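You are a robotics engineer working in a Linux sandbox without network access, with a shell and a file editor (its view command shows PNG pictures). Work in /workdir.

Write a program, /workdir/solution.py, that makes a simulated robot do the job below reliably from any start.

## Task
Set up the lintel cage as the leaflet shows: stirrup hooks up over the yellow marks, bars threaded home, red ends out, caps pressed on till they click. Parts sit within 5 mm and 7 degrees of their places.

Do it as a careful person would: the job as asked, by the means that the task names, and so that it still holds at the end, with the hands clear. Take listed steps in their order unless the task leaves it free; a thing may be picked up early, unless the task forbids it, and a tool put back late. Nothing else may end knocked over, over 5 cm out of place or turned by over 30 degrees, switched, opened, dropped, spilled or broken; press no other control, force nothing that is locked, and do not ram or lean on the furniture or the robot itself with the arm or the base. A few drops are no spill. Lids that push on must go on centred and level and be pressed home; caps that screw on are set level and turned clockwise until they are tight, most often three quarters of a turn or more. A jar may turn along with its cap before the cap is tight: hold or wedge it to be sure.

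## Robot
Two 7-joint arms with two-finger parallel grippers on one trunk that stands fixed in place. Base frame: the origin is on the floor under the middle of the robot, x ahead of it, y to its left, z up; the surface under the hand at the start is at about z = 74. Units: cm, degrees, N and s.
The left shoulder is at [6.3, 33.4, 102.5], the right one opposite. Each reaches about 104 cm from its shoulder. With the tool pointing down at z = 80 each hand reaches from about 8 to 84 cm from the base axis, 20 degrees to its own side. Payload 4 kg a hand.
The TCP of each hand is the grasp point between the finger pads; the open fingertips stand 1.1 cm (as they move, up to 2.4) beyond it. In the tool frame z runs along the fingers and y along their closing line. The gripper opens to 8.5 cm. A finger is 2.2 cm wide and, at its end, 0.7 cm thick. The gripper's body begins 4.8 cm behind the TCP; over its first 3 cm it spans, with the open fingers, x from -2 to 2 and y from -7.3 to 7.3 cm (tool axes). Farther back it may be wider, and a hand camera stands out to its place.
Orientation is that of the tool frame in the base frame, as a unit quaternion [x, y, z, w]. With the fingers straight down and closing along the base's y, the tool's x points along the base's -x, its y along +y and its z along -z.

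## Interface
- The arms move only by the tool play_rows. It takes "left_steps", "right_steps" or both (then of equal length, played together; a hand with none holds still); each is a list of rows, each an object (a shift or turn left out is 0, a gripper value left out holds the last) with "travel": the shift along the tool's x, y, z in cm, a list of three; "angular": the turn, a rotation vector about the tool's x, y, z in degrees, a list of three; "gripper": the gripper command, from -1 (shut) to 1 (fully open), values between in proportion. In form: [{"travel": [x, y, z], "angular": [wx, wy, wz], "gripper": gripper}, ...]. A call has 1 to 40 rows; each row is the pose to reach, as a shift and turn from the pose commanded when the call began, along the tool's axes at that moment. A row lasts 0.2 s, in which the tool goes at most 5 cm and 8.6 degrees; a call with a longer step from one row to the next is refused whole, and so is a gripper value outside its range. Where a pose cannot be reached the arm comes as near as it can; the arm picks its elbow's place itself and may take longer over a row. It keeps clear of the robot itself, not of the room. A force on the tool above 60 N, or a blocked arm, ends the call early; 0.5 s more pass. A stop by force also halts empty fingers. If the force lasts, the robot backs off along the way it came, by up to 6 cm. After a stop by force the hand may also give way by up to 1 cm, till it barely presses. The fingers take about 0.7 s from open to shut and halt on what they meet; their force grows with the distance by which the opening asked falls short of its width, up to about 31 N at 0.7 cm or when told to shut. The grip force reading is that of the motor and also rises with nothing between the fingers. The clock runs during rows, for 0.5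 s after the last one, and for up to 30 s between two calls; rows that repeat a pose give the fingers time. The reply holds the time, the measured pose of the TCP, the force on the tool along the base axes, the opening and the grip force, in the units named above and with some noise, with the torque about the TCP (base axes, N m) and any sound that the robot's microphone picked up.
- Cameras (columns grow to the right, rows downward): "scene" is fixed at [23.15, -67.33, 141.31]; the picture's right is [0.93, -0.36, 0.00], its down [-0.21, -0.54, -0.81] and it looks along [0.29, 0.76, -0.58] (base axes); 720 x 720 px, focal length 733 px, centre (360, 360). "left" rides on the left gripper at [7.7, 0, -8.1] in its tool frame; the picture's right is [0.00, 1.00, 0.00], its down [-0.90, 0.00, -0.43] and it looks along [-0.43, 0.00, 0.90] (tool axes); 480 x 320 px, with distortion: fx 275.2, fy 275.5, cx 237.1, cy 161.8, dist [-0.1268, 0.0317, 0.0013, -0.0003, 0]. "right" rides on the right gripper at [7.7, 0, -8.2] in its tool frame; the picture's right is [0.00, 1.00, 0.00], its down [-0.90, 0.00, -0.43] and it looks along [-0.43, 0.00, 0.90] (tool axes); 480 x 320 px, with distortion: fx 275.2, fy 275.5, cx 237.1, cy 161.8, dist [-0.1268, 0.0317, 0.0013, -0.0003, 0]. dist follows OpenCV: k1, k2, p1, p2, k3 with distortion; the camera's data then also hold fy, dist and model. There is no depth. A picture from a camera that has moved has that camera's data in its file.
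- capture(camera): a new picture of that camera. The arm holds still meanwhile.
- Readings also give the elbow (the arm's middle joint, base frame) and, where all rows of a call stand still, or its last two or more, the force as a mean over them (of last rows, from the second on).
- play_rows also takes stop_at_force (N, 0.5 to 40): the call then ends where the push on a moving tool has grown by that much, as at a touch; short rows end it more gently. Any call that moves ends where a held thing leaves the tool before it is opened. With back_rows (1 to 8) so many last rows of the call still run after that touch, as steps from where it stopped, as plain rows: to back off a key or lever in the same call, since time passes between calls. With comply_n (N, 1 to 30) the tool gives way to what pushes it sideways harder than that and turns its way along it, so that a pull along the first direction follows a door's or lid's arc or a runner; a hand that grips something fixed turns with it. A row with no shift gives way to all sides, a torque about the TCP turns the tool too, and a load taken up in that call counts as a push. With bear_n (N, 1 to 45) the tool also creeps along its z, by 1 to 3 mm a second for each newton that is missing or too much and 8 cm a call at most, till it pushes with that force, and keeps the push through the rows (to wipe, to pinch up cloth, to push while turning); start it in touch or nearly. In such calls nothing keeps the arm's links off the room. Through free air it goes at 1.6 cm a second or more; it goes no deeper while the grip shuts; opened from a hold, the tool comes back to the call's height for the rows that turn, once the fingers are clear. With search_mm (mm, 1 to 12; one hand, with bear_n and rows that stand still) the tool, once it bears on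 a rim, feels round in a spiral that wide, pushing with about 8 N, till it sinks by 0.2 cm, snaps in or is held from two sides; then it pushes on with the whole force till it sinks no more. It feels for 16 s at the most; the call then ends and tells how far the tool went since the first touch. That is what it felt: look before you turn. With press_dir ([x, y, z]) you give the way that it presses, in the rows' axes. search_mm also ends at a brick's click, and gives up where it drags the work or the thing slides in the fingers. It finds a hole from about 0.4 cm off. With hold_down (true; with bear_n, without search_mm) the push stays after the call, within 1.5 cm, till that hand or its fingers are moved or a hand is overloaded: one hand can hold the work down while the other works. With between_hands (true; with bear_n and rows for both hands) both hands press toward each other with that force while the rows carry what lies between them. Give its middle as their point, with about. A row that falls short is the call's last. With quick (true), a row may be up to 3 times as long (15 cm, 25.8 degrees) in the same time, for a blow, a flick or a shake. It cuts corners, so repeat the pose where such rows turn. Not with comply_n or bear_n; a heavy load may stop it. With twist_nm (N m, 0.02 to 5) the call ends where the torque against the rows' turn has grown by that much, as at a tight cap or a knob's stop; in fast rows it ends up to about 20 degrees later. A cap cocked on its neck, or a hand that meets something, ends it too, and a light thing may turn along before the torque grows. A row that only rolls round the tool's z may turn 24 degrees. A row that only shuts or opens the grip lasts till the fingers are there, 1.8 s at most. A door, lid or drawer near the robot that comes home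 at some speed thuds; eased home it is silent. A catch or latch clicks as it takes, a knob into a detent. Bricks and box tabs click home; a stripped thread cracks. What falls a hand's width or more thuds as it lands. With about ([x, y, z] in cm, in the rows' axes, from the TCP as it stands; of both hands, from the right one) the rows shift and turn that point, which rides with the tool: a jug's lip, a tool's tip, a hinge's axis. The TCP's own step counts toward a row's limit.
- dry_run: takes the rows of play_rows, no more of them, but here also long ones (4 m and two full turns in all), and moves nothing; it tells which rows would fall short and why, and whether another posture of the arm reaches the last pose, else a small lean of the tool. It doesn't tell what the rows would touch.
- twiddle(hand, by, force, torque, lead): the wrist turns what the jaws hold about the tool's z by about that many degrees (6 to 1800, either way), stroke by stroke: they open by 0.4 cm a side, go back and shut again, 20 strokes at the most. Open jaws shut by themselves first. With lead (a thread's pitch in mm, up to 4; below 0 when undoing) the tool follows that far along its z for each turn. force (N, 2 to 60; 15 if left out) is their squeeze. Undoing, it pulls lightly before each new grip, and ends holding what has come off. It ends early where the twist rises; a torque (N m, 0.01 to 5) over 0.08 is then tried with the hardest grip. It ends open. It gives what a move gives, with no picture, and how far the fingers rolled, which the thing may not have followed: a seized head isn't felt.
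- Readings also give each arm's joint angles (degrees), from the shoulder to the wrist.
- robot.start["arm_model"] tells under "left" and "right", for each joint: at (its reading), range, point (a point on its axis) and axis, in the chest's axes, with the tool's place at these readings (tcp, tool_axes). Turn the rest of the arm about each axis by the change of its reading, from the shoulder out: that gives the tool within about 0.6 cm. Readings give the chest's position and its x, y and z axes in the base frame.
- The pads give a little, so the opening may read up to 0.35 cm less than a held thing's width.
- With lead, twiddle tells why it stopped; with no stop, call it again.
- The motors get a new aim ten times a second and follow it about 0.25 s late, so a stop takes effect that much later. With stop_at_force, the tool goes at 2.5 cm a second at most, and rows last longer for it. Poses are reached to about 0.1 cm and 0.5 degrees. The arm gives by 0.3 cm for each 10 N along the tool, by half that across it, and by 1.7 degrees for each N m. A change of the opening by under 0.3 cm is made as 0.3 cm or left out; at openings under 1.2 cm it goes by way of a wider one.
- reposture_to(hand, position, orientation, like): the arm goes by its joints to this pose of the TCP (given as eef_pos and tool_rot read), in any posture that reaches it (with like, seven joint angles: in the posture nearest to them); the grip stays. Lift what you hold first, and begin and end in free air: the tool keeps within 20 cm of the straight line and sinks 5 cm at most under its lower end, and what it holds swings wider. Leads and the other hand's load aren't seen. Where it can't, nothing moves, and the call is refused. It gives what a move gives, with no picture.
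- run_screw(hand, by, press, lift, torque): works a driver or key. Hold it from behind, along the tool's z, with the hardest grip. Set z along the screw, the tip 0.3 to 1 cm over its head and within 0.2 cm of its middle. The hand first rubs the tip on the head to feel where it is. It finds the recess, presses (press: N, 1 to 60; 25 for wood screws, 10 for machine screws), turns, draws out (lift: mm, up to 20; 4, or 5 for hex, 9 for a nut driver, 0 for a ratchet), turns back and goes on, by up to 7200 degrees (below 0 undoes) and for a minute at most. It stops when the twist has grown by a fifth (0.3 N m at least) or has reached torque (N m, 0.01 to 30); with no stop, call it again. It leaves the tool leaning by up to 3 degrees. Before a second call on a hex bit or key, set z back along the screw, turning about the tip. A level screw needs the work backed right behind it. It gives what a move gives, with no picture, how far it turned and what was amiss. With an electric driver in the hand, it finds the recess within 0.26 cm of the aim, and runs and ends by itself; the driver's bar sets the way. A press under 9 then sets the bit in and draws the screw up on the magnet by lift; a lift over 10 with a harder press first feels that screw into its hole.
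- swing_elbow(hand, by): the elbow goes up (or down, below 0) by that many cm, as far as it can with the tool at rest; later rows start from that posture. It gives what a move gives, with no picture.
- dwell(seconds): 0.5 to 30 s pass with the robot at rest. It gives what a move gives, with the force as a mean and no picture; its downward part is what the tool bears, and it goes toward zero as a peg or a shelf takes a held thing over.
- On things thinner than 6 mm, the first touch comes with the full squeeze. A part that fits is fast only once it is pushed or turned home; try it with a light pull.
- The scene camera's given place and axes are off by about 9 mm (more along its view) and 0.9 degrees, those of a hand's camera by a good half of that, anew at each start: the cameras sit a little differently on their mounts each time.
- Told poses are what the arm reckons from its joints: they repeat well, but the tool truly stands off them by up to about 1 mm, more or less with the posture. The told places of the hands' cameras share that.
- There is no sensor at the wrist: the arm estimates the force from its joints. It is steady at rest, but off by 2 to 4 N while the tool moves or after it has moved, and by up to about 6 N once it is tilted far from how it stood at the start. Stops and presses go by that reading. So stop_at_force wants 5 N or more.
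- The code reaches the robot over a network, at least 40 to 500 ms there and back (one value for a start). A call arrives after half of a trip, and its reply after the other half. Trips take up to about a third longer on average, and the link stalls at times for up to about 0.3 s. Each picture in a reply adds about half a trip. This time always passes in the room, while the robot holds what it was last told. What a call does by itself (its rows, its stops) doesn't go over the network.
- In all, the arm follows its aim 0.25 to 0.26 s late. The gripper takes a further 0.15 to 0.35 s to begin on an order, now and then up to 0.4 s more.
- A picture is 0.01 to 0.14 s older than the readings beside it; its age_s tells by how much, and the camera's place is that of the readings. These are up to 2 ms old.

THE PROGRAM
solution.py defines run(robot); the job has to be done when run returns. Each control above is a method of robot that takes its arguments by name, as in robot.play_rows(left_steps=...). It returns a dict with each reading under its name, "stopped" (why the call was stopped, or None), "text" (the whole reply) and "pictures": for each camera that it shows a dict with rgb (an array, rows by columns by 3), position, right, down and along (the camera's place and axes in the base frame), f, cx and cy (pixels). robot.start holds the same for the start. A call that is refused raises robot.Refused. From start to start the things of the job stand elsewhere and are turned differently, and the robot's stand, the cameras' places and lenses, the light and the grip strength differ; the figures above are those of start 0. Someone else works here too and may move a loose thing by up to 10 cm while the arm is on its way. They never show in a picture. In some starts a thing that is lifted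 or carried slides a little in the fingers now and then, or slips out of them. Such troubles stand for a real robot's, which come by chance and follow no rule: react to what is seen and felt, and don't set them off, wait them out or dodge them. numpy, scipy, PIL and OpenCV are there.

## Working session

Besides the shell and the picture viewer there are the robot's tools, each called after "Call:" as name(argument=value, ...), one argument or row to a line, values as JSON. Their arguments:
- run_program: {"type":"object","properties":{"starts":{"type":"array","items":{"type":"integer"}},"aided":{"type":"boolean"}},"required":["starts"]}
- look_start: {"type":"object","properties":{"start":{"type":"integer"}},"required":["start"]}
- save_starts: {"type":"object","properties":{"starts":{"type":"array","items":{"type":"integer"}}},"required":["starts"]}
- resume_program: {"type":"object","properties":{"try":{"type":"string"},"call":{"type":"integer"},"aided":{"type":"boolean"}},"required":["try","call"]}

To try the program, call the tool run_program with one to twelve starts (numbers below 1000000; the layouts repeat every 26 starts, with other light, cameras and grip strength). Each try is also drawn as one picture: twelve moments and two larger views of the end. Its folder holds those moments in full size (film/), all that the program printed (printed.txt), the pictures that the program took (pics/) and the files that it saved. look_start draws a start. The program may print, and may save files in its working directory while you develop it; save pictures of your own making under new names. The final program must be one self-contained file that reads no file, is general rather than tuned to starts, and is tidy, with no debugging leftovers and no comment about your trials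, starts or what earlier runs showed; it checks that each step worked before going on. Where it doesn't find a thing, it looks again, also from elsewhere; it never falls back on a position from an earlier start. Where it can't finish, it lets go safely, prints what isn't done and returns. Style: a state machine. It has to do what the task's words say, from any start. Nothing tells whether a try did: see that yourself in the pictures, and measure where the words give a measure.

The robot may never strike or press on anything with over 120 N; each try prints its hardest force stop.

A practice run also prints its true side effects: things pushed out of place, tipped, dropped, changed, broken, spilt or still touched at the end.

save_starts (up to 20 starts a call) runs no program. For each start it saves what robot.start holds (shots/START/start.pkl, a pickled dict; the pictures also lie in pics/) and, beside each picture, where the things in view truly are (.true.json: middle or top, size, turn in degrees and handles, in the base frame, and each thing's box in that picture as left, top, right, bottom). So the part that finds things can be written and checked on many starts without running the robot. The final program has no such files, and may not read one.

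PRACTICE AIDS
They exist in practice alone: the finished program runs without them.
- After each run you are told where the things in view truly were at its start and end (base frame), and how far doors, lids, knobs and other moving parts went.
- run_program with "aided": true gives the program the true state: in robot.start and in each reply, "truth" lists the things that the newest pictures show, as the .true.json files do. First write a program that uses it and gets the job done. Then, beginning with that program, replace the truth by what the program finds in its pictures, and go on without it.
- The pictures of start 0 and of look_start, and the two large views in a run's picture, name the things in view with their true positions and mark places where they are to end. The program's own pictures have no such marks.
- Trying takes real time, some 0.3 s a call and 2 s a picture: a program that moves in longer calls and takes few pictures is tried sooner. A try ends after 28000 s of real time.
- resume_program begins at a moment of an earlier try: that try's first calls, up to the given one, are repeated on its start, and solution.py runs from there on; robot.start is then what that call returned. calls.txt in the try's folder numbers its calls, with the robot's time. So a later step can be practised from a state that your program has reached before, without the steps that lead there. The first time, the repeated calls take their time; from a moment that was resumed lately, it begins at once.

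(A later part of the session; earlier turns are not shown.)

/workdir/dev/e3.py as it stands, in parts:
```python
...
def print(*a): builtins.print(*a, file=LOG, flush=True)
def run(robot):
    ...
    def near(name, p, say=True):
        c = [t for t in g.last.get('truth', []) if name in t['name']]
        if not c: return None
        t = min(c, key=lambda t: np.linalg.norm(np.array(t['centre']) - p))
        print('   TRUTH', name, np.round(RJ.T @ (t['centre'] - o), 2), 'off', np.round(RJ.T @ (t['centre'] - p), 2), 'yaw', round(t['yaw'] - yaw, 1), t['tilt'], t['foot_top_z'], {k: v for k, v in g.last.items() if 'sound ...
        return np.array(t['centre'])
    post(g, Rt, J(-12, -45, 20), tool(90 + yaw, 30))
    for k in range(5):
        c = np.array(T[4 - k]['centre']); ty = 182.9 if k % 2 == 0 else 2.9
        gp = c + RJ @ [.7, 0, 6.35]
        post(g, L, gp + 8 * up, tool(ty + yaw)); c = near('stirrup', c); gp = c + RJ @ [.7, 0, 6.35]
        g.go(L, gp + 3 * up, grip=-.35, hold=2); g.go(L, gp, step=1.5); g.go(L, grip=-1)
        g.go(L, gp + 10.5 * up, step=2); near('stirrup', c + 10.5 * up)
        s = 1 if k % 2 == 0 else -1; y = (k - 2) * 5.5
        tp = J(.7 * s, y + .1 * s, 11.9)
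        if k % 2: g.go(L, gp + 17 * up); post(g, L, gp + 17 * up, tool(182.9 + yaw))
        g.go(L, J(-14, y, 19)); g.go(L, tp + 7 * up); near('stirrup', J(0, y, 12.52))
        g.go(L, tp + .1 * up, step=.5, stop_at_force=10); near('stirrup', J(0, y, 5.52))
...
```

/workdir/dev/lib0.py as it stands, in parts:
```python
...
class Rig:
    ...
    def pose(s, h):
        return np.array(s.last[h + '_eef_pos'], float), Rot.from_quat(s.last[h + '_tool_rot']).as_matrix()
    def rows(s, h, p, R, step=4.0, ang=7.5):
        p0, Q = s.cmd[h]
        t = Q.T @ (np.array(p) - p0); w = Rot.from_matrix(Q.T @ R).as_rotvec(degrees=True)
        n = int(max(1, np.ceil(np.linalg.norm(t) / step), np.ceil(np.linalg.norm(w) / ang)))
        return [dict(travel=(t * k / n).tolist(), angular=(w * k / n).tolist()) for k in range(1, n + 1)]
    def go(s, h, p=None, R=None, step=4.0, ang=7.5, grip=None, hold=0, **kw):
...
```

View /workdir/runs/006_start3/film.png

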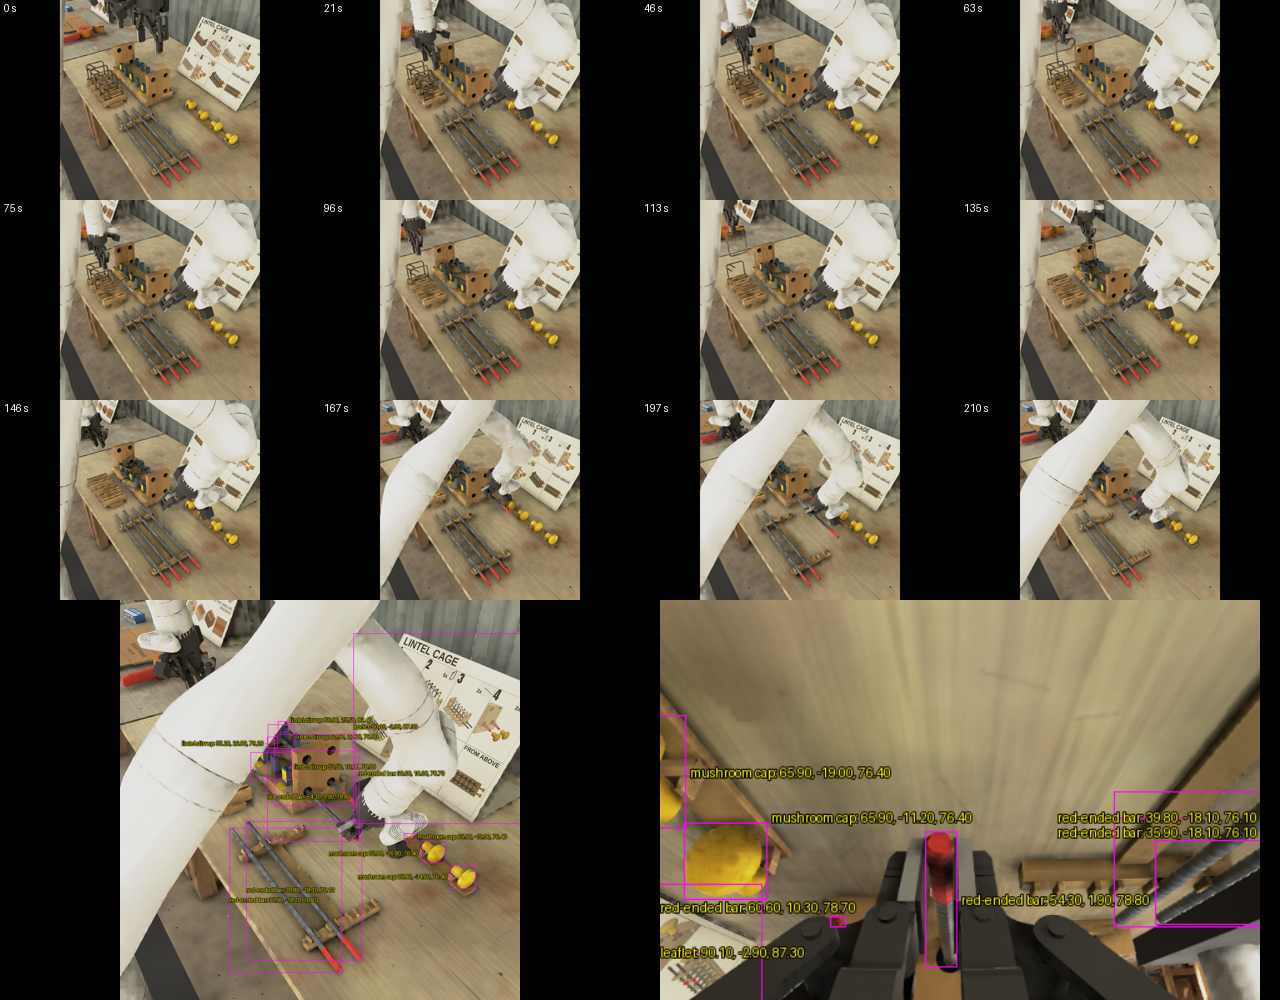

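```bash
cd /workdir; sed -i 's/182\.9/177.6/g; s/else 2\.9/else -2.4/; s/gp = c + RJ @ \[\.7, 0, 6\.35\]/gp = c + RJ @ [.7, 0.03, 6.35]/g' dev/e3.py; sed -i 's/n = int(max(1, np.ceil(np.linalg.norm(t) \/ step), np.ceil(np.linalg.norm(w) \/ ang)))/n = min(36, int(max(1, np.ceil(np.linalg.norm(t) \/ step), np.ceil(np.linalg.norm(w) \/ ang))))/' dev/lib0.py; cat dev/lib0.py dev/kin0.py dev/e3.py > solution.py
```

```text
(no output)
```

Call:
run_program(
  starts=[3],
  aided=true,
)

```text
start 3: the program ran to its end; ended at 388 s after 178 calls; force stops 0; side effects: none; picture: runs/007_start3/film.png
truly, at the start (base frame, cm): lintel stirrup middle [40.0, 30.7, 80.3], turned -90.0 degrees; lintel stirrup middle [40.0, 25.7, 80.3], turned -90.0 degrees; lintel stirrup middle [40.0, 20.7, 80.3], turned -90.0 degrees; lintel stirrup middle [40.0, 15.7, 80.3], turned -90.0 degrees; lintel stirrup middle [39.9, 10.7, 80.3], turned -90.0 degrees; red-ended bar middle [35.9, -18.1, 76.1], turned 180.0 degrees; red-ended bar middle [39.8, -18.1, 76.1], turned 0.0 degrees; red-ended bar middle [43.8, -18.2, 76.1], turned 0.0 degrees; red-ended bar middle [47.9, -18.2, 76.1], turned 180.0 degrees; mushroom cap middle [65.9, -11.2, 76.4], turned 176.0 degrees; mushroom cap middle [65.9, -19.0, 76.4], turned 176.0 degrees; mushroom cap middle [65.8, -26.8, 76.4], turned 176.0 degrees; mushroom cap middle [65.8, -34.6, 76.4], turned 176.0 degrees
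truly, at the end (base frame, cm): lintel stirrup middle [57.5, 28.7, 83.0], turned -90.0 degrees; lintel stirrup middle [57.4, 23.2, 83.0], turned 90.0 degrees; lintel stirrup middle [57.6, 17.7, 83.0], turned -90.0 degrees; lintel stirrup middle [57.4, 12.2, 83.0], turned 90.0 degrees; lintel stirrup middle [57.5, 6.7, 83.0], turned -90.0 degrees; red-ended bar middle [54.3, 15.1, 87.0], turned 180.0 degrees; red-ended bar middle [60.6, 15.1, 87.0], turned 0.0 degrees; red-ended bar middle [54.4, 15.1, 78.8], turned 0.0 degrees; red-ended bar middle [60.6, 15.1, 78.8], turned 180.0 degrees; mushroom cap middle [60.5, -4.0, 78.7], turned 169.0 degrees; mushroom cap middle [54.3, -3.9, 78.7], turned 142.0 degrees; mushroom cap middle [60.6, -4.0, 86.9], turned 161.0 degrees; mushroom cap middle [54.3, -3.9, 87.0], turned 165.0 degrees; leaflet middle [90.1, -2.9, 87.3], turned -89.0 degrees
```

```bash
cd /workdir; cat > dev/lg.sh <<'EOF'
sed 's/  */ /g; s/ q \[[^]]*\]//; s/like.*got//; s/: the force on the tool changed by as much as was asked; the commanded pose is now the measured one/ F/' $1 | cut -c1-200
EOF
sh dev/lg.sh runs/007_start3/log.txt > v/l.txt; grep -n "TRUTH stirrup" v/l.txt | sed -n '1,10p' | cut -c1-120; grep -n stopped v/l.txt | cut -c1-190; n=$(grep -n "TRUTH cap" v/l.txt | head -1 | cut -d: -f1); sed -n "$n,$((n+24))p" v/l.txt;  grep "TRUTH bar" v/l.txt | sed -n '21,29p'
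```

```text
3: TRUTH stirrup [-17.56 -7.07 2.8 ] off [0. 0. 0.] yaw -89.8 1 [74.7, 85.9] {}
8: TRUTH stirrup [-17.56 -6.97 13.4 ] off [-0. 0.1 0.1] yaw -89.8 1 [85.3, 96.4] {}
11: TRUTH stirrup [ 0.05 -10.82 12.6 ] off [0.05 0.18 0.08] yaw -89.8 1 [84.5, 95.6] {}
13: TRUTH stirrup [ 0.05 -10.82 5.7 ] off [0.05 0.18 0.18] yaw -89.8 0 [77.6, 88.7] {}
16: TRUTH stirrup [ 0.05 -11.02 5.5 ] off [ 0.05 -0.02 -0.02] yaw -89.8 2 [77.4, 88.6] {}
18: TRUTH stirrup [-17.47 -2.07 2.8 ] off [0. 0. 0.] yaw -89.8 1 [74.7, 85.9] {}
23: TRUTH stirrup [-17.47 -1.97 13.3 ] off [-0. 0.1 0. ] yaw -89.8 1 [85.3, 96.4] {}
28: TRUTH stirrup [ 0.04 -5.62 12.5 ] off [ 0.04 -0.12 -0.02] yaw 90.2 1 [84.4, 95.5] {}
30: TRUTH stirrup [ 0.04 -5.52 5.5 ] off [ 0.04 -0.02 -0.02] yaw 90.2 1 [77.4, 88.6] {}
33: TRUTH stirrup [-0.06 -5.52 5.5 ] off [-0.06 -0.02 -0.02] yaw 90.2 1 [77.4, 88.6] {}
221:t=343.8 right to [54.29 -2.72 88.2 ] err [-0.04 -0.76 -0.01] [-0.18 0.22 -0.02] F [0.5, -2.4, 0.1] T [0.25, -0.31, 0.08] w 0.96 31.7 stopped in row 13 (right hand): the force on the tool
 TRUTH cap [ 8.51 -28.89 -1.1 ] off [0. 0. 0.] yaw 176.2 90 [74.5, 78.3] {}
t=231.6 right to [ 65.89 -12.9 81.53] err [-0. 0.04 0.01] [-0. 0. 0.17] F [-0.2, 0.0, -2.2] T [0.15, -0.29, 0.02] w 5.52 0.1 None
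t=232.9 right to [ 65.89 -12.9 77.53] err [-0.07 0.05 -0.05] [0.08 0.08 0.19] F [0.2, -1.0, 1.8] T [0.04, -0.21, -0.09] w 5.52 0.1 None
t=235.0 right to [ 65.89 -12.9 77.53] err [ 0.02 0.02 -0.03] [-0. 0.04 0.01] F [-0.2, 0.1, 0.2] T [0.03, -0.3, -0.01] w 3.76 31.7 None
t=236.4 right to [ 65.89 -12.9 82.53] err [-0.07 0.03 -0.04] [-0. 0. 0.17] F [-1.1, -0.4, -0.5] T [0.06, -0.32, 0.07] w 3.76 32.1 None
 TRUTH cap [ 8.51 -28.89 3.9 ] off [0. 0. 0.] yaw -131.8 90 [79.5, 83.3] {}
 TRUTH bar [ 3.13 -2.61 1.3 ] off [ 0. -0.11 0. ] yaw 180.2 90 [78.2, 79.3] {}
t=237.6 right to [ 60.52 -10.05 81.43] err [ 0.01 -0.01 0.08] [-0. -0.16 0.13] F [-1.0, 0.8, -1.4] T [0.03, -0.37, 0.01] w 3.76 31.8 None
t=238.6 right to [60.53 -8.75 79.93] err [-0.02 0.03 0.02] [-0. 0. 0.17] F [0.0, 0.4, -1.0] T [-0.02, -0.25, -0.11] w 3.76 31.6 None
 TRUTH cap [ 3.19 -24.71 1.3 ] off [0.07 0.05 0. ] yaw -166.8 90 [76.9, 80.8] {}
t=243.8 right to [60.54 -4.85 79.93] err [ 0.06 -0.77 -0.04] [-0.34 0.02 0.09] F [-4.1, -11.7, 0.8] T [0.24, -0.25, -0.15] w 3.76 31.4 None
 TRUTH cap [ 3.18 -21.61 1.3 ] off [0.06 0.5 0. ] yaw -100.8 90 [76.9, 80.7] {}
ripper_force: 31.4
right_joint angles: [11.4, 52.0, -1.8, 81.5, -39.3, 46.8, -75.0]
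right_elbow: [38.6, -27.02, 128.4]
right joints allow a turn about the tool's z of: [110.0, -320.0]
chest position: [-0.01, -0.01, 102.47]
chest axes: [[1.0, 0.0, 0.0001], [0.0, 1.0, 0.0002], [-0.0001, -0.0002, 1.0]]
t=245.6 right to [60.54 -4.85 79.93] err [ 0.05 -0.8 -0.03] [-0.26 0.1 0.11] F [-1.0, -0.5, -1.2] T [0.16, -0.26, -0.34] w 4.72 0.1 None
t=246.8 right to [60.53 -7.85 84.93] err [-0.04 -0.03 -0.03] [ 0.08 -0.04 -0.01] F [-1.5, 1.2, -1.1] T [-0.02, -0.32, -0.22] w 4.72 0.1 None
 TRUTH cap [ 3.08 -21.71 1.2 ] off [-0.04 0.4 -0.1 ] yaw 169.2 91 [76.6, 80.8] {}
t=249.7 right post [ 65.8890219 -22.69998371 84.52583302] err [-0.02 0.12 -0.01] [ 0.08 -0.08 0.15]  [-4.3, 52.6, 1.5, 69.6, -34.7, 65.2, -67.9] None
 TRUTH cap [ 8.53 -36.69 -1.1 ] off [0. 0. 0.] yaw 176.2 90 [74.5, 78.3] {}
t=251.8 right to [ 65.89 -20.7 81.53] err [ 0.01 -0.05 0. ] [ 0.08 -0.08 0.15] F [-2.3, 0.7, -2.7] T [-0.02, -0.41, -0.16] w 5.52 0.1 None
t=253.2 right to [ 65.89 -20.7 77.53] err [-0.02 -0.04 -0.05] [ 0.08 -0.08 0.15] F [0.0, 1.7, -0.9] T [-0.18, -0.25, 0.0] w 5.52 0.1 None
 TRUTH bar [-17.57 -35.87 -1.4 ] off [0. 0. 0.] yaw 0.2 90 [75.5, 76.7] {}
 TRUTH bar [ 3.23 -38.01 9.6 ] off [ 0.11 -0.01 0.03] yaw -0.8 90 [86.5, 87.8] {}
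 TRUTH bar [ 3.1 -27.51 9.6 ] off [-0.02 -0.01 0.03] yaw -0.8 90 [86.5, 87.7] {}
 TRUTH bar [ 3.17 -15.81 9.6 ] off [ 0.04 -0.01 0.03] yaw -0.8 90 [86.4, 87.7] {}
 TRUTH bar [ 3.17 -15.81 9.5 ] off [ 0.04 -0.01 -0.07] yaw 0.2 90 [86.4, 87.6] {}
 TRUTH bar [ 3.17 -15.81 9.5 ] off [ 0.04 -0.01 -0.07] yaw 0.2 90 [86.4, 87.6] {}
 TRUTH bar [ 3.14 -5.51 9.4 ] off [ 0.01 -0.01 -0.17] yaw -4.8 89 [86.0, 87.7] {}
 TRUTH bar [ 3.13 -2.61 9.5 ] off [ 0. -0.11 -0.07] yaw -0.8 90 [86.4, 87.6] {}
 TRUTH bar [ 3.13 -2.61 9.5 ] off [ 0. -0.11 -0.07] yaw 0.2 90 [86.4, 87.6] {}
```

View /workdir/runs/007_start3/film.png

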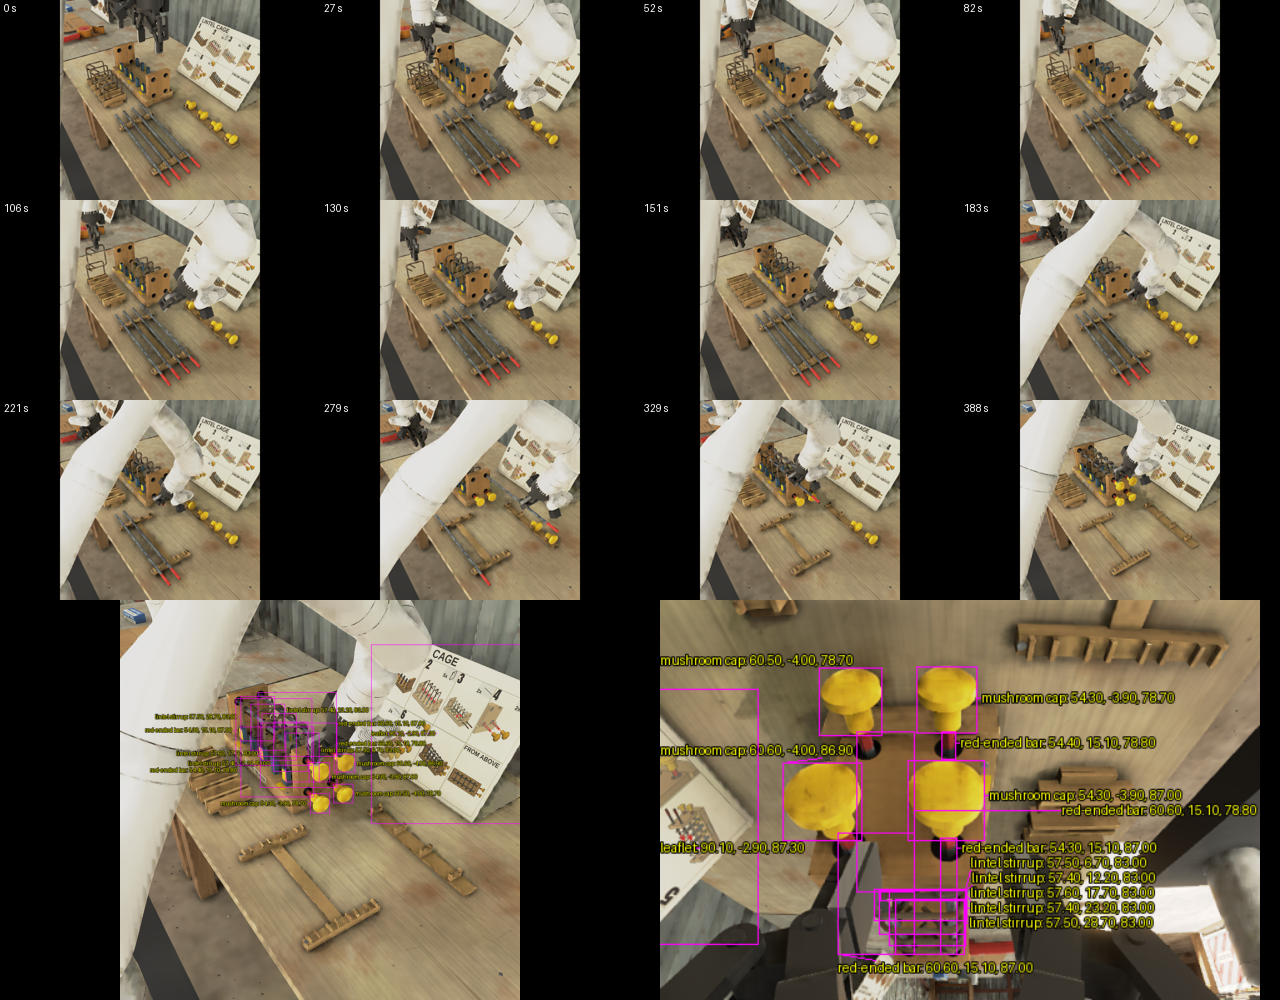

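```bash
cd /workdir; cat > dev/rec.py <<'EOF'


# ---- development recorder ----
import pickle as _pickle, traceback as _tb, sys as _sys
class _Rec:
    def __init__(s, r): s._r = r; s.start = r.start; s.Refused = r.Refused; s.log = [('start', {}, r.start)]
    def __getattr__(s, n):
        def f(**kw):
            try: r = getattr(s._r, n)(**kw)
            except s.Refused as e:
                s.log.append((n, kw, {'refused': str(e)})); raise
            s.log.append((n, kw, r)); return r
        return f
_run = run
def run(robot):
    r = _Rec(robot)
    try: _run(r)
    finally: _pickle.dump(r.log, open('rec.pkl', 'wb'))
EOF
cat > dev/ana.py <<'EOF'
import sys, pickle, numpy as np
from scipy.spatial.transform import Rotation as Rot
np.set_printoptions(suppress=True, precision=2, linewidth=170)
STD=('stopped','text','time','truth','pictures','taken','arm_model')
for d in sys.argv[1:]:
    print('==',d); L=pickle.load(open(d+'/rec.pkl','rb')); known=[]; held={}
    for i,(n,kw,r) in enumerate(L):
        ex={k:v for k,v in r.items() if k not in STD and not k.startswith(('left','right','chest'))}
        if ex: print(i,r.get('time'),ex)
        if r.get('stopped') and 'as was asked' not in r['stopped']: print(i,r['time'],r['stopped'][:150])
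        if 'time' not in r or 'truth' not in r: continue
        T=[t for t in r['truth']]; hs=[]
        for h in('left','right'):
            p=np.array(r[h+'_eef_pos']);R=Rot.from_quat(r[h+'_tool_rot']).as_matrix()
            if r[h+'_gripper_force']>15 and T:
                w=r[h+'_width'];nm='stirrup' if w<.8 else 'bar' if w<1.5 else 'cap'
                c=[t for t in T if nm in t['name']]
                if w<.3 and held.get(h) is not None: print(i,r['time'],h,'EMPTY');held[h]=None
                if not c or w<.3: continue
                ref=held.get(h)
                if ref is None: t=min(c,key=lambda t:np.linalg.norm((R.T@(t['centre']-p))*[.1 if nm=='bar' else 1,3,.1 if nm=='bar' else 1])+(abs(t['centre'][2]-p[2]) if nm=='bar' else 0))
                else: t=min(c,key=lambda t:np.linalg.norm(R.T@(t['centre']-p)-ref))
                l=R.T@(t['centre']-p); hs.append(t)
                if ref is not None and np.linalg.norm(l-ref)>.3: print(i,r['time'],h,nm,'in hand moved',l-ref,'tilt',t['tilt'],'w',w,t['centre'])
                held[h]=l
            else: held[h]=None
        for t in T:
            dd=[np.linalg.norm(np.array(t['centre'])-k['centre']) for k in known if k['name']==t['name']]
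            if i and t not in hs and dd and min(dd)>.6: print(i,r['time'],'NEW PLACE',t['name'],t['centre'],t['yaw'],t['tilt'])
        known=(known+T)[-400:]
EOF
cat dev/lib0.py dev/kin0.py dev/e3.py dev/rec.py | sed 's/g.shot([^)]*)/0/g' > solution.py
```

```text
(no output)
```

Call:
run_program(
  starts=[1,4,6,8,15,16,20,25],
  aided=true,
)

```text
start 1: the program ran to its end; ended at 406 s after 160 calls; force stops 0; side effects: none; picture: runs/008_start1/film.png
truly, at the start (base frame, cm): lintel stirrup middle [44.6, 37.9, 80.3], turned -92.0 degrees; lintel stirrup middle [44.5, 32.9, 80.3], turned -92.0 degrees; lintel stirrup middle [44.3, 27.9, 80.3], turned -92.0 degrees; lintel stirrup middle [44.1, 22.9, 80.3], turned -92.0 degrees; lintel stirrup middle [43.9, 17.9, 80.3], turned -92.0 degrees; red-ended bar middle [39.0, -10.9, 76.1], turned 178.0 degrees; red-ended bar middle [42.8, -11.0, 76.1], turned -2.0 degrees; red-ended bar middle [46.8, -11.1, 76.1], turned -2.0 degrees; red-ended bar middle [51.0, -11.3, 76.1], turned 178.0 degrees; mushroom cap middle [69.1, -4.9, 76.4], turned 174.0 degrees; mushroom cap middle [68.9, -12.7, 76.4], turned 174.0 degrees; mushroom cap middle [68.6, -20.5, 76.4], turned 174.0 degrees; mushroom cap middle [68.3, -28.3, 76.4], turned 174.0 degrees
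truly, at the end (base frame, cm): lintel stirrup middle [62.1, 35.2, 83.0], turned -92.0 degrees; lintel stirrup middle [61.9, 30.0, 83.0], turned 88.0 degrees; lintel stirrup middle [61.7, 24.2, 83.0], turned -92.0 degrees; lintel stirrup middle [61.4, 18.8, 83.0], turned 88.0 degrees; lintel stirrup middle [61.4, 13.2, 83.0], turned -92.0 degrees; red-ended bar middle [58.4, 21.8, 87.0], turned 178.0 degrees; red-ended bar middle [64.7, 21.6, 87.0], turned -2.0 degrees; red-ended bar middle [58.5, 21.8, 78.8], turned -2.0 degrees; red-ended bar middle [64.7, 21.6, 78.8], turned 178.0 degrees; mushroom cap middle [64.0, 2.5, 78.7], turned 168.0 degrees; mushroom cap middle [57.8, 2.7, 78.7], turned 74.0 degrees; mushroom cap middle [64.0, 2.5, 86.9], turned 163.0 degrees; mushroom cap middle [57.8, 2.7, 87.0], turned 168.0 degrees; leaflet middle [88.5, 8.6, 87.3], turned -85.0 degrees

start 4: the program ran to its end; ended at 397 s after 160 calls; force stops 0; side effects: none; picture: runs/008_start4/film.png
truly, at the start (base frame, cm): lintel stirrup middle [41.9, 28.5, 80.3], turned -90.0 degrees; lintel stirrup middle [42.0, 23.5, 80.3], turned -90.0 degrees; lintel stirrup middle [42.0, 18.5, 80.3], turned -90.0 degrees; lintel stirrup middle [42.0, 13.5, 80.3], turned -90.0 degrees; lintel stirrup middle [42.0, 8.5, 80.3], turned -90.0 degrees; red-ended bar middle [38.2, -20.4, 76.1], turned -180.0 degrees; red-ended bar middle [42.0, -20.4, 76.1], turned 0.0 degrees; red-ended bar middle [46.0, -20.4, 76.1], turned 0.0 degrees; red-ended bar middle [50.2, -20.4, 76.1], turned -180.0 degrees; mushroom cap middle [68.1, -13.3, 76.4], turned 176.0 degrees; mushroom cap middle [68.1, -21.1, 76.4], turned 176.0 degrees; mushroom cap middle [68.2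, -28.9, 76.4], turned 176.0 degrees; mushroom cap middle [68.2, -36.7, 76.4], turned 176.0 degrees
truly, at the end (base frame, cm): lintel stirrup middle [59.5, 26.5, 83.0], turned -90.0 degrees; lintel stirrup middle [59.4, 21.2, 83.0], turned 90.0 degrees; lintel stirrup middle [59.6, 15.7, 83.0], turned -90.0 degrees; lintel stirrup middle [59.4, 10.0, 83.0], turned 90.0 degrees; lintel stirrup middle [59.6, 4.6, 83.0], turned -90.0 degrees; red-ended bar middle [44.6, -23.6, 76.1], turned 0.0 degrees; red-ended bar middle [62.6, 13.0, 87.0], turned 0.0 degrees; red-ended bar middle [56.4, 12.9, 78.8], turned 0.0 degrees; red-ended bar middle [62.6, 13.0, 78.8], turned -180.0 degrees; mushroom cap middle [62.7, -6.1, 78.7], turned 172.0 degrees; mushroom cap middle [56.5, -6.3, 78.7], turned 158.0 degrees; mushroom cap middle [62.7, -6.1, 87.0], turned 170.0 degrees; mushroom cap middle [39.0, -5.8, 75.6], turned -88.0 degrees; leaflet middle [86.4, 0.8, 87.3], turned -78.0 degrees

start 6: the program ran to its end; ended at 361 s after 160 calls; force stops 0; side effects: none; picture: runs/008_start6/film.png
truly, at the start (base frame, cm): lintel stirrup middle [41.9, 32.9, 80.3], turned -88.0 degrees; lintel stirrup middle [42.0, 27.9, 80.3], turned -88.0 degrees; lintel stirrup middle [42.2, 22.9, 80.3], turned -88.0 degrees; lintel stirrup middle [42.4, 17.9, 80.3], turned -88.0 degrees; lintel stirrup middle [42.5, 12.9, 80.3], turned -88.0 degrees; red-ended bar middle [39.6, -16.1, 76.1], turned -178.0 degrees; red-ended bar middle [43.4, -16.0, 76.1], turned 2.0 degrees; red-ended bar middle [47.4, -15.8, 76.1], turned 2.0 degrees; red-ended bar middle [51.6, -15.7, 76.1], turned -178.0 degrees; mushroom cap middle [69.2, -8.1, 76.4], turned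 178.0 degrees; mushroom cap middle [69.5, -15.9, 76.4], turned 178.0 degrees; mushroom cap middle [69.7, -23.7, 76.4], turned 178.0 degrees; mushroom cap middle [70.0, -31.5, 76.4], turned 178.0 degrees
truly, at the end (base frame, cm): lintel stirrup middle [59.5, 31.5, 83.0], turned -88.0 degrees; lintel stirrup middle [59.5, 26.0, 83.0], turned 92.0 degrees; lintel stirrup middle [59.9, 20.5, 83.0], turned -88.0 degrees; lintel stirrup middle [59.9, 15.0, 83.0], turned 92.0 degrees; lintel stirrup middle [60.2, 9.5, 83.0], turned -88.0 degrees; red-ended bar middle [56.7, 17.8, 87.0], turned -178.0 degrees; red-ended bar middle [63.0, 18.0, 87.0], turned 2.0 degrees; red-ended bar middle [56.8, 17.8, 78.8], turned 2.0 degrees; red-ended bar middle [63.0, 18.0, 78.8], turned -178.0 degrees; mushroom cap middle [63.6, -1.0, 78.7], turned 172.0 degrees; mushroom cap middle [57.4, -1.2, 78.7], turned 92.0 degrees; mushroom cap middle [63.6, -1.0, 86.9], turned 167.0 degrees; mushroom cap middle [57.4, -1.2, 87.0], turned 172.0 degrees; leaflet middle [88.6, -0.9, 87.3], turned -99.0 degrees

start 8: the program ran to its end; ended at 375 s after 160 calls; force stops 0; side effects: none; picture: runs/008_start8/film.png
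truly, at the start (base frame, cm): lintel stirrup middle [45.7, 40.9, 80.3], turned -94.0 degrees; lintel stirrup middle [45.3, 35.9, 80.3], turned -94.0 degrees; lintel stirrup middle [45.0, 30.9, 80.3], turned -94.0 degrees; lintel stirrup middle [44.6, 25.9, 80.3], turned -94.0 degrees; lintel stirrup middle [44.2, 20.9, 80.3], turned -94.0 degrees; red-ended bar middle [38.1, -7.6, 76.1], turned 176.0 degrees; red-ended bar middle [41.9, -7.9, 76.1], turned -4.0 degrees; red-ended bar middle [45.9, -8.2, 76.1], turned -4.0 degrees; red-ended bar middle [50.0, -8.5, 76.1], turned 176.0 degrees; mushroom cap middle [68.4, -2.9, 76.4], turned 171.0 degrees; mushroom cap middle [67.8, -10.6, 76.4], turned 171.0 degrees; mushroom cap middle [67.2, -18.4, 76.4], turned 171.0 degrees; mushroom cap middle [66.6, -26.2, 76.4], turned 171.0 degrees
truly, at the end (base frame, cm): lintel stirrup middle [63.1, 37.7, 83.0], turned -94.0 degrees; lintel stirrup middle [62.5, 32.0, 83.0], turned 86.0 degrees; lintel stirrup middle [62.2, 26.6, 83.0], turned -94.0 degrees; lintel stirrup middle [61.7, 21.3, 83.0], turned 86.0 degrees; lintel stirrup middle [61.4, 15.8, 83.0], turned -94.0 degrees; red-ended bar middle [58.9, 24.2, 87.0], turned 176.0 degrees; red-ended bar middle [65.1, 23.7, 87.0], turned -4.0 degrees; red-ended bar middle [58.9, 24.2, 78.8], turned -4.0 degrees; red-ended bar middle [65.1, 23.7, 78.8], turned 176.0 degrees; mushroom cap middle [63.6, 4.7, 78.7], turned 167.0 degrees; mushroom cap middle [57.4, 5.2, 78.7], turned 157.0 degrees; mushroom cap middle [63.6, 4.7, 86.9], turned 162.0 degrees; mushroom cap middle [57.4, 5.2, 87.0], turned 167.0 degrees; leaflet middle [88.5, 2.3, 87.3], turned -77.0 degrees

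start 15: the program ran to its end; ended at 346 s after 160 calls; force stops 0; side effects: none; picture: runs/008_start15/film.png
truly, at the start (base frame, cm): lintel stirrup middle [42.2, 34.5, 80.3], turned -91.0 degrees; lintel stirrup middle [42.1, 29.5, 80.3], turned -91.0 degrees; lintel stirrup middle [42.1, 24.5, 80.3], turned -91.0 degrees; lintel stirrup middle [42.0, 19.5, 80.3], turned -91.0 degrees; lintel stirrup middle [42.0, 14.5, 80.3], turned -91.0 degrees; red-ended bar middle [37.7, -14.3, 76.1], turned 179.0 degrees; red-ended bar middle [41.5, -14.3, 76.1], turned -1.0 degrees; red-ended bar middle [45.5, -14.4, 76.1], turned -1.0 degrees; red-ended bar middle [49.7, -14.4, 76.1], turned 179.0 degrees; mushroom cap middle [67.7, -7.6, 76.4], turned 175.0 degrees; mushroom cap middle [67.6, -15.4, 76.4], turned 175.0 degrees; mushroom cap middle [67.5, -23.2, 76.4], turned 175.0 degrees; mushroom cap middle [67.4, -31.0, 76.4], turned 175.0 degrees
truly, at the end (base frame, cm): lintel stirrup middle [59.8, 32.6, 83.0], turned -91.0 degrees; lintel stirrup middle [59.6, 27.0, 83.0], turned 90.0 degrees; lintel stirrup middle [59.6, 21.3, 83.0], turned -91.0 degrees; lintel stirrup middle [59.4, 15.8, 83.0], turned 90.0 degrees; lintel stirrup middle [59.5, 10.3, 83.0], turned -91.0 degrees; red-ended bar middle [56.4, 18.8, 87.0], turned 179.0 degrees; red-ended bar middle [62.7, 18.7, 87.0], turned -1.0 degrees; red-ended bar middle [56.4, 18.8, 78.8], turned -1.0 degrees; red-ended bar middle [62.6, 18.7, 78.8], turned 179.0 degrees; mushroom cap middle [62.4, -0.3, 78.7], turned 169.0 degrees; mushroom cap middle [56.2, -0.3, 78.7], turned 162.0 degrees; mushroom cap middle [62.4, -0.3, 86.9], turned 108.0 degrees; mushroom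 cap middle [57.6, -27.8, 75.9], turned 97.0 degrees; leaflet middle [90.3, 18.2, 87.3], turned -99.0 degrees

start 16: the program ran to its end; ended at 374 s after 160 calls; force stops 0; side effects: none; picture: runs/008_start16/film.png
truly, at the start (base frame, cm): lintel stirrup middle [44.7, 36.5, 80.3], turned -93.0 degrees; lintel stirrup middle [44.4, 31.5, 80.3], turned -93.0 degrees; lintel stirrup middle [44.2, 26.5, 80.3], turned -93.0 degrees; lintel stirrup middle [44.0, 21.5, 80.3], turned -93.0 degrees; lintel stirrup middle [43.7, 16.5, 80.3], turned -93.0 degrees; red-ended bar middle [38.5, -12.1, 76.1], turned 177.0 degrees; red-ended bar middle [42.3, -12.3, 76.1], turned -3.0 degrees; red-ended bar middle [46.3, -12.5, 76.1], turned -3.0 degrees; red-ended bar middle [50.4, -12.7, 76.1], turned 177.0 degrees; mushroom cap middle [68.7, -6.5, 76.4], turned 173.0 degrees; mushroom cap middle [68.3, -14.3, 76.4], turned 173.0 degrees; mushroom cap middle [67.9, -22.1, 76.4], turned 173.0 degrees; mushroom cap middle [67.6, -29.9, 76.4], turned 173.0 degrees
truly, at the end (base frame, cm): lintel stirrup middle [62.1, 33.7, 83.0], turned -93.0 degrees; lintel stirrup middle [61.8, 28.2, 83.0], turned 88.0 degrees; lintel stirrup middle [61.6, 22.7, 83.0], turned -93.0 degrees; lintel stirrup middle [61.2, 17.2, 83.0], turned 88.0 degrees; lintel stirrup middle [61.1, 11.7, 83.0], turned -93.0 degrees; red-ended bar middle [58.3, 20.3, 87.0], turned 177.0 degrees; red-ended bar middle [64.5, 20.0, 87.0], turned -3.0 degrees; red-ended bar middle [58.3, 20.3, 78.8], turned -3.0 degrees; red-ended bar middle [64.5, 20.0, 78.8], turned 177.0 degrees; mushroom cap middle [63.6, 0.9, 78.7], turned 168.0 degrees; mushroom cap middle [57.4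, 1.2, 78.7], turned 104.0 degrees; mushroom cap middle [63.6, 0.9, 87.0], turned 172.0 degrees; mushroom cap middle [57.4, 1.2, 86.9], turned 169.0 degrees; leaflet middle [92.1, -0.7, 87.3], turned -99.0 degrees

start 20: the program ran to its end; ended at 386 s after 160 calls; force stops 0; side effects: none; picture: runs/008_start20/film.png
truly, at the start (base frame, cm): lintel stirrup middle [39.1, 30.5, 80.3], turned -89.0 degrees; lintel stirrup middle [39.2, 25.5, 80.3], turned -89.0 degrees; lintel stirrup middle [39.2, 20.5, 80.3], turned -89.0 degrees; lintel stirrup middle [39.3, 15.5, 80.3], turned -89.0 degrees; lintel stirrup middle [39.3, 10.5, 80.3], turned -89.0 degrees; red-ended bar middle [35.7, -18.4, 76.1], turned -179.0 degrees; red-ended bar middle [39.5, -18.4, 76.1], turned 1.0 degrees; red-ended bar middle [43.5, -18.3, 76.1], turned 1.0 degrees; red-ended bar middle [47.7, -18.3, 76.1], turned -179.0 degrees; mushroom cap middle [65.5, -11.1, 76.4], turned 176.0 degrees; mushroom cap middle [65.6, -18.9, 76.4], turned 176.0 degrees; mushroom cap middle [65.7, -26.7, 76.4], turned 176.0 degrees; mushroom cap middle [65.8, -34.5, 76.4], turned 176.0 degrees
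truly, at the end (base frame, cm): lintel stirrup middle [56.7, 28.7, 83.0], turned -89.0 degrees; lintel stirrup middle [56.7, 23.2, 83.0], turned 91.0 degrees; lintel stirrup middle [56.8, 17.7, 83.0], turned -89.0 degrees; lintel stirrup middle [56.8, 12.2, 83.0], turned 91.0 degrees; lintel stirrup middle [57.0, 6.7, 83.0], turned -89.0 degrees; red-ended bar middle [53.6, 15.1, 87.0], turned -179.0 degrees; red-ended bar middle [59.9, 15.1, 87.0], turned 1.0 degrees; red-ended bar middle [53.7, 15.1, 78.8], turned 1.0 degrees; red-ended bar middle [59.9, 15.1, 78.8], turned -179.0 degrees; mushroom cap middle [60.1, -3.9, 78.7], turned 157.0 degrees; mushroom cap middle [53.9, -4.0, 78.7], turned 145.0 degrees; mushroom cap middle [60.1, -3.9, 86.9], turned 88.0 degrees; mushroom cap middle [53.8, -4.0, 87.0], turned 171.0 degrees; leaflet middle [84.2, -9.0, 87.3], turned -88.0 degrees

start 25: the program ran to its end; ended at 404 s after 160 calls; force stops 0; side effects: none; picture: runs/008_start25/film.png
truly, at the start (base frame, cm): lintel stirrup middle [36.8, 42.6, 80.3], turned -87.0 degrees; lintel stirrup middle [37.0, 37.6, 80.3], turned -87.0 degrees; lintel stirrup middle [37.2, 32.6, 80.3], turned -87.0 degrees; lintel stirrup middle [37.5, 27.6, 80.3], turned -87.0 degrees; lintel stirrup middle [37.7, 22.6, 80.3], turned -87.0 degrees; red-ended bar middle [35.2, -6.4, 76.1], turned -177.0 degrees; red-ended bar middle [39.0, -6.2, 76.1], turned 3.0 degrees; red-ended bar middle [43.0, -6.0, 76.1], turned 3.0 degrees; red-ended bar middle [47.2, -5.8, 76.1], turned -177.0 degrees; mushroom cap middle [64.7, 2.1, 76.4], turned 179.0 degrees; mushroom cap middle [65.1, -5.7, 76.4], turned 179.0 degrees; mushroom cap middle [65.5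, -13.5, 76.4], turned 179.0 degrees; mushroom cap middle [65.8, -21.3, 76.4], turned 179.0 degrees
truly, at the end (base frame, cm): lintel stirrup middle [54.3, 41.4, 83.0], turned -87.0 degrees; lintel stirrup middle [54.5, 36.2, 83.0], turned 93.0 degrees; lintel stirrup middle [54.9, 30.7, 83.0], turned -87.0 degrees; lintel stirrup middle [55.0, 25.0, 83.0], turned 93.0 degrees; lintel stirrup middle [55.5, 19.7, 83.0], turned -87.0 degrees; red-ended bar middle [51.9, 27.7, 87.0], turned -177.0 degrees; red-ended bar middle [58.1, 28.0, 87.0], turned 3.0 degrees; red-ended bar middle [51.9, 27.7, 78.8], turned 3.0 degrees; red-ended bar middle [58.1, 28.0, 78.8], turned -177.0 degrees; mushroom cap middle [59.0, 9.0, 78.7], turned 176.0 degrees; mushroom cap middle [52.8, 8.7, 78.7], turned 91.0 degrees; mushroom cap middle [59.0, 9.0, 86.9], turned 170.0 degrees; mushroom cap middle [52.8, 8.7, 87.0], turned 172.0 degrees; leaflet middle [83.8, 10.6, 87.3], turned -92.0 degrees
```

```bash
cd /workdir; python3 dev/ana.py runs/008_start{1,4,15,16} | cut -c1-170 | head -70; python3 dev/ana.py runs/008_start{6,8,20,25} | grep -v -i "click" | cut -c1-150 | head -30
```

```text
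== runs/008_start1
86 236.2 {'stopped in row 13 (right hand)': "the force on the tool changed by as much as was asked; the commanded pose now lies on the row's line, as far along as the too
122 316.2 {'stopped in row 13 (right hand)': "the force on the tool changed by as much as was asked; the commanded pose now lies on the row's line, as far along as the to
138 360.5 {'stopped in row 13 (right hand)': "the force on the tool changed by as much as was asked; the commanded pose now lies on the row's line, as far along as the to
== runs/008_start4
70 194.4 {'stopped in row 13 (right hand)': "the force on the tool changed by as much as was asked; the commanded pose now lies on the row's line, as far along as the too
122 313.7 {'stopped in row 13 (right hand)': "the force on the tool changed by as much as was asked; the commanded pose now lies on the row's line, as far along as the to
130 327.9 {'stopped in row 4 (right hand)': 'the held thing left the tool; the commanded pose is now the measured one'}
130 327.9 stopped in row 4 (right hand): the held thing left the tool; the commanded pose is now the measured one
130 327.9 right EMPTY
130 327.9 NEW PLACE red-ended bar [44.7, -23.6, 76.1] 0.0 90
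159 395.7 NEW PLACE mushroom cap [47.0, -3.2, 75.7] 172.0 66
160 397.1 NEW PLACE mushroom cap [39.3, -5.1, 75.6] -73.0 70
== runs/008_start15
17 49.4 left stirrup in hand moved [-0.29  0.03  0.11] tilt 3 w 0.6 [42.3, 19.6, 97.2]
21 64.7 left stirrup in hand moved [ 0.29 -0.19 -0.08] tilt 1 w 0.6 [59.4, 15.9, 83.1]
70 169.4 {'stopped in row 13 (right hand)': "the force on the tool changed by as much as was asked; the commanded pose now lies on the row's line, as far along as the too
86 202.9 {'stopped in row 13 (right hand)': "the force on the tool changed by as much as was asked; the commanded pose now lies on the row's line, as far along as the too
138 305.4 {'stopped in row 13 (right hand)': "the force on the tool changed by as much as was asked; the commanded pose now lies on the row's line, as far along as the to
156 337.7 {'heard': 'thud, thud', 'stopped in row 8 (right hand)': 'the held thing left the tool; the commanded pose is now the measured one'}
156 337.7 stopped in row 8 (right hand): the held thing left the tool; the commanded pose is now the measured one
156 337.7 right EMPTY
156 337.7 NEW PLACE mushroom cap [57.6, -27.9, 76.2] 97.0 175
== runs/008_start16
40 112.1 left stirrup in hand moved [-0.53 -0.07  0.15] tilt 4 w 0.61 [45.2, 31.5, 97.1]
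43 118.7 left stirrup in hand moved [ 0.47 -0.16 -0.07] tilt 1 w 0.61 [61.7, 28.3, 83.1]
70 181.0 {'stopped in row 13 (right hand)': "the force on the tool changed by as much as was asked; the commanded pose now lies on the row's line, as far along as the too
86 217.7 {'stopped in row 13 (right hand)': "the force on the tool changed by as much as was asked; the commanded pose now lies on the row's line, as far along as the too
122 290.7 {'stopped in row 13 (right hand)': "the force on the tool changed by as much as was asked; the commanded pose now lies on the row's line, as far along as the to
== runs/008_start6
70 178.4 {'stopped in row 13 (right hand)': "the force on the tool changed by as much as was asked; the commanded pose now lies on the row's line, as 
== runs/008_start8
70 180.6 {'stopped in row 13 (right hand)': "the force on the tool changed by as much as was asked; the commanded pose now lies on the row's line, as 
86 217.8 {'stopped in row 13 (right hand)': "the force on the tool changed by as much as was asked; the commanded pose now lies on the row's line, as 
122 293.0 {'stopped in row 13 (right hand)': "the force on the tool changed by as much as was asked; the commanded pose now lies on the row's line, as
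138 332.7 {'stopped in row 13 (right hand)': "the force on the tool changed by as much as was asked; the commanded pose now lies on the row's line, as
== runs/008_start20
86 225.4 {'stopped in row 13 (right hand)': "the force on the tool changed by as much as was asked; the commanded pose now lies on the row's line, as 
138 341.3 {'stopped in row 13 (right hand)': "the force on the tool changed by as much as was asked; the commanded pose now lies on the row's line, as
== runs/008_start25
122 316.7 {'stopped in row 13 (right hand)': "the force on the tool changed by as much as was asked; the commanded pose now lies on the row's line, as
```

```bash
cd /workdir; sed -i "s/if k not in STD and not k.startswith(('left','right','chest'))/if k not in STD and not k.startswith(('left','right','chest','stopped'))/" dev/ana.py; cat > dev/e4.py <<'EOF'
def run(robot):
    g = Rig(robot); h = 'right'; p0, R = g.cmd[h]; Y = R @ [-np.cos(np.pi/6), 0, .5]; d = [-np.cos(np.pi/6), 0, .5]
    print('arm_model' in robot.start)
    def show(tag, r):
        p = np.array(r['right_eef_pos']); c = min((t for t in r['truth'] if 'cap' in t['name']), key=lambda t: np.linalg.norm(t['centre'] - p))
        print(tag, r['time'], 'tool', round((p - p0) @ Y, 2), 'cap', round((c['centre'] - p0) @ Y, 2), r['right_wrist_force'], [l[:200] for l in r['text'].split('\n') if not l.startswith(('left', 'right', 'chest', 'time'))])
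    def step(x, n=2, hold=0, **kw):
        rows = [dict(travel=[v * x * k / n for v in d]) for k in range(1, n + 1)]
        show(f'step {x}', robot.play_rows(right_steps=rows + rows[-1:] * hold, **kw))
    show('start', robot.start)
    step(1.0, 4); step(1.0, 4)
    for _ in range(7): step(.2)
    step(-.4)
    show('bear', robot.play_rows(right_steps=[{}] * 15, bear_n=45, press_dir=d))
    show('bear', robot.play_rows(right_steps=[{}] * 15, bear_n=45, press_dir=d, hold_down=True))
    for _ in range(7): step(-.3)
EOF
cat dev/lib0.py dev/e4.py > solution.py
```

```text
(no output)
```

Call:
resume_program(
  try="008_start6",
  call=95,
  aided=true,
)

```text
start 6: the program ran to its end; ended at 253 s after 19 calls; force stops 0; side effects: lintel cap0 is still touched; picture: runs/009_start6/film.png
truly, at the start (base frame, cm): lintel stirrup middle [41.9, 32.9, 80.3], turned -88.0 degrees; lintel stirrup middle [42.0, 27.9, 80.3], turned -88.0 degrees; lintel stirrup middle [42.2, 22.9, 80.3], turned -88.0 degrees; lintel stirrup middle [42.4, 17.9, 80.3], turned -88.0 degrees; lintel stirrup middle [42.5, 12.9, 80.3], turned -88.0 degrees; red-ended bar middle [39.6, -16.1, 76.1], turned -178.0 degrees; red-ended bar middle [43.4, -16.0, 76.1], turned 2.0 degrees; red-ended bar middle [47.4, -15.8, 76.1], turned 2.0 degrees; red-ended bar middle [51.6, -15.7, 76.1], turned -178.0 degrees; mushroom cap middle [69.2, -8.1, 76.4], turned 178.0 degrees; mushroom cap middle [69.5, -15.9, 76.4], turned 178.0 degrees; mushroom cap middle [69.7, -23.7, 76.4], turned 178.0 degrees; mushroom cap middle [70.0, -31.5, 76.4], turned 178.0 degrees
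truly, at the end (base frame, cm): lintel stirrup middle [59.5, 31.5, 83.0], turned -88.0 degrees; lintel stirrup middle [59.5, 26.0, 83.0], turned 92.0 degrees; lintel stirrup middle [59.9, 20.5, 83.0], turned -88.0 degrees; lintel stirrup middle [59.9, 15.0, 83.0], turned 92.0 degrees; lintel stirrup middle [60.2, 9.5, 83.0], turned -88.0 degrees; red-ended bar middle [39.6, -16.1, 76.1], turned -178.0 degrees; red-ended bar middle [43.4, -16.0, 76.1], turned 2.0 degrees; red-ended bar middle [56.8, 17.8, 78.8], turned 2.0 degrees; red-ended bar middle [63.0, 18.0, 78.8], turned -178.0 degrees; mushroom cap middle [63.7, -0.9, 78.8], turned 3.0 degrees; mushroom cap middle [69.5, -15.9, 76.4], turned 178.0 degrees; mushroom cap middle [69.7, -23.7, 76.4], turned 178.0 degrees; mushroom cap middle [70.0, -31.5, 76.4], turned 178.0 degrees; leaflet middle [88.6, -0.9, 87.3], turned -99.0 degrees
True
start 225.4 tool 0.0 cap 1.76 [-0.5, -2.1, 0.9] []
step 1.0 226.9 tool 1.07 cap 2.86 [-0.6, -1.6, -0.4] []
step 1.0 228.3 tool 2.02 cap 3.76 [-0.8, -1.2, -0.2] []
step 0.2 229.4 tool 2.27 cap 4.06 [-0.2, -0.8, -0.8] []
step 0.2 230.5 tool 2.43 cap 4.16 [0.3, -1.0, -0.2] []
step 0.2 231.6 tool 2.66 cap 4.46 [-0.5, -0.5, -0.4] []
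step 0.2 232.6 tool 2.8 cap 4.56 [0.2, -0.8, 0.0] []
step 0.2 233.7 tool 3.05 cap 4.86 [0.3, -0.9, -0.4] []
step 0.2 234.8 tool 3.08 cap 4.86 [0.2, -3.1, -0.3] []
step 0.2 235.9 tool 3.09 cap 4.86 [-1.1, -6.8, 0.4] []
step -0.4 237.1 tool 3.05 cap 4.86 [0.4, -0.9, -0.5] []
bear 241.2 tool 3.91 cap 4.96 [-0.5, -1.5, 0.0] ['heard: snap', 'stops so far: 1', 'stopped in row 15 (right hand): the arm was blocked; the commanded pose is now the measured one']
bear 244.9 tool 4.8 cap 4.96 [-15.6, -38.6, 15.4] ['stops so far: 1']
step -0.3 246.0 tool 4.86 cap 4.96 [-15.7, -38.3, 14.3] ['stops so far: 1']
step -0.3 247.1 tool 4.88 cap 4.96 [-13.3, -37.2, 12.4] ['stops so far: 1']
step -0.3 248.1 tool 4.9 cap 4.96 [-13.0, -36.6, 10.1] ['stops so far: 1']
step -0.3 249.2 tool 4.91 cap 4.96 [-12.6, -34.8, 8.5] ['stops so far: 1']
step -0.3 250.4 tool 4.91 cap 4.96 [-10.7, -31.7, 6.4] ['stops so far: 1']
step -0.3 251.5 tool 4.91 cap 4.96 [-9.2, -27.2, 5.3] ['stops so far: 1']
step -0.3 252.5 tool 4.91 cap 4.96 [-7.9, -24.3, 4.5] ['stops so far: 1']
```

```bash
cd /workdir; python3 - <<'EOF'
s=open('dev/e4.py').read()
s=s[:s.index("    step(1.0, 4); step")]+'''    step(3.4, 10)
    for _ in range(9): step(.3)
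    show('open', robot.play_rows(right_steps=[dict(gripper=.2)]))
    g.last = robot.dwell(seconds=.5); show('dwell', g.last)
    step(-2); step(-5, 4)
    g.last = robot.play_rows(right_steps=[dict(gripper=-1)]); show('shut', g.last); g.cmd[h] = g.pose(h)
    g.go(h, p0 + 3.05 * Y - 3.2 * Y + [0, 0, .4]); robot.capture(camera='right'); robot.capture(camera='scene')
    for _ in range(9): step(.6, 3)
    step(-5.4, 8)
    step(7, 28, stop_at_force=40)
    step(-2, 4)
'''
open('dev/e4.py','w').write(s)
EOF
cat dev/lib0.py dev/e4.py > solution.py
```

```text
(no output)
```

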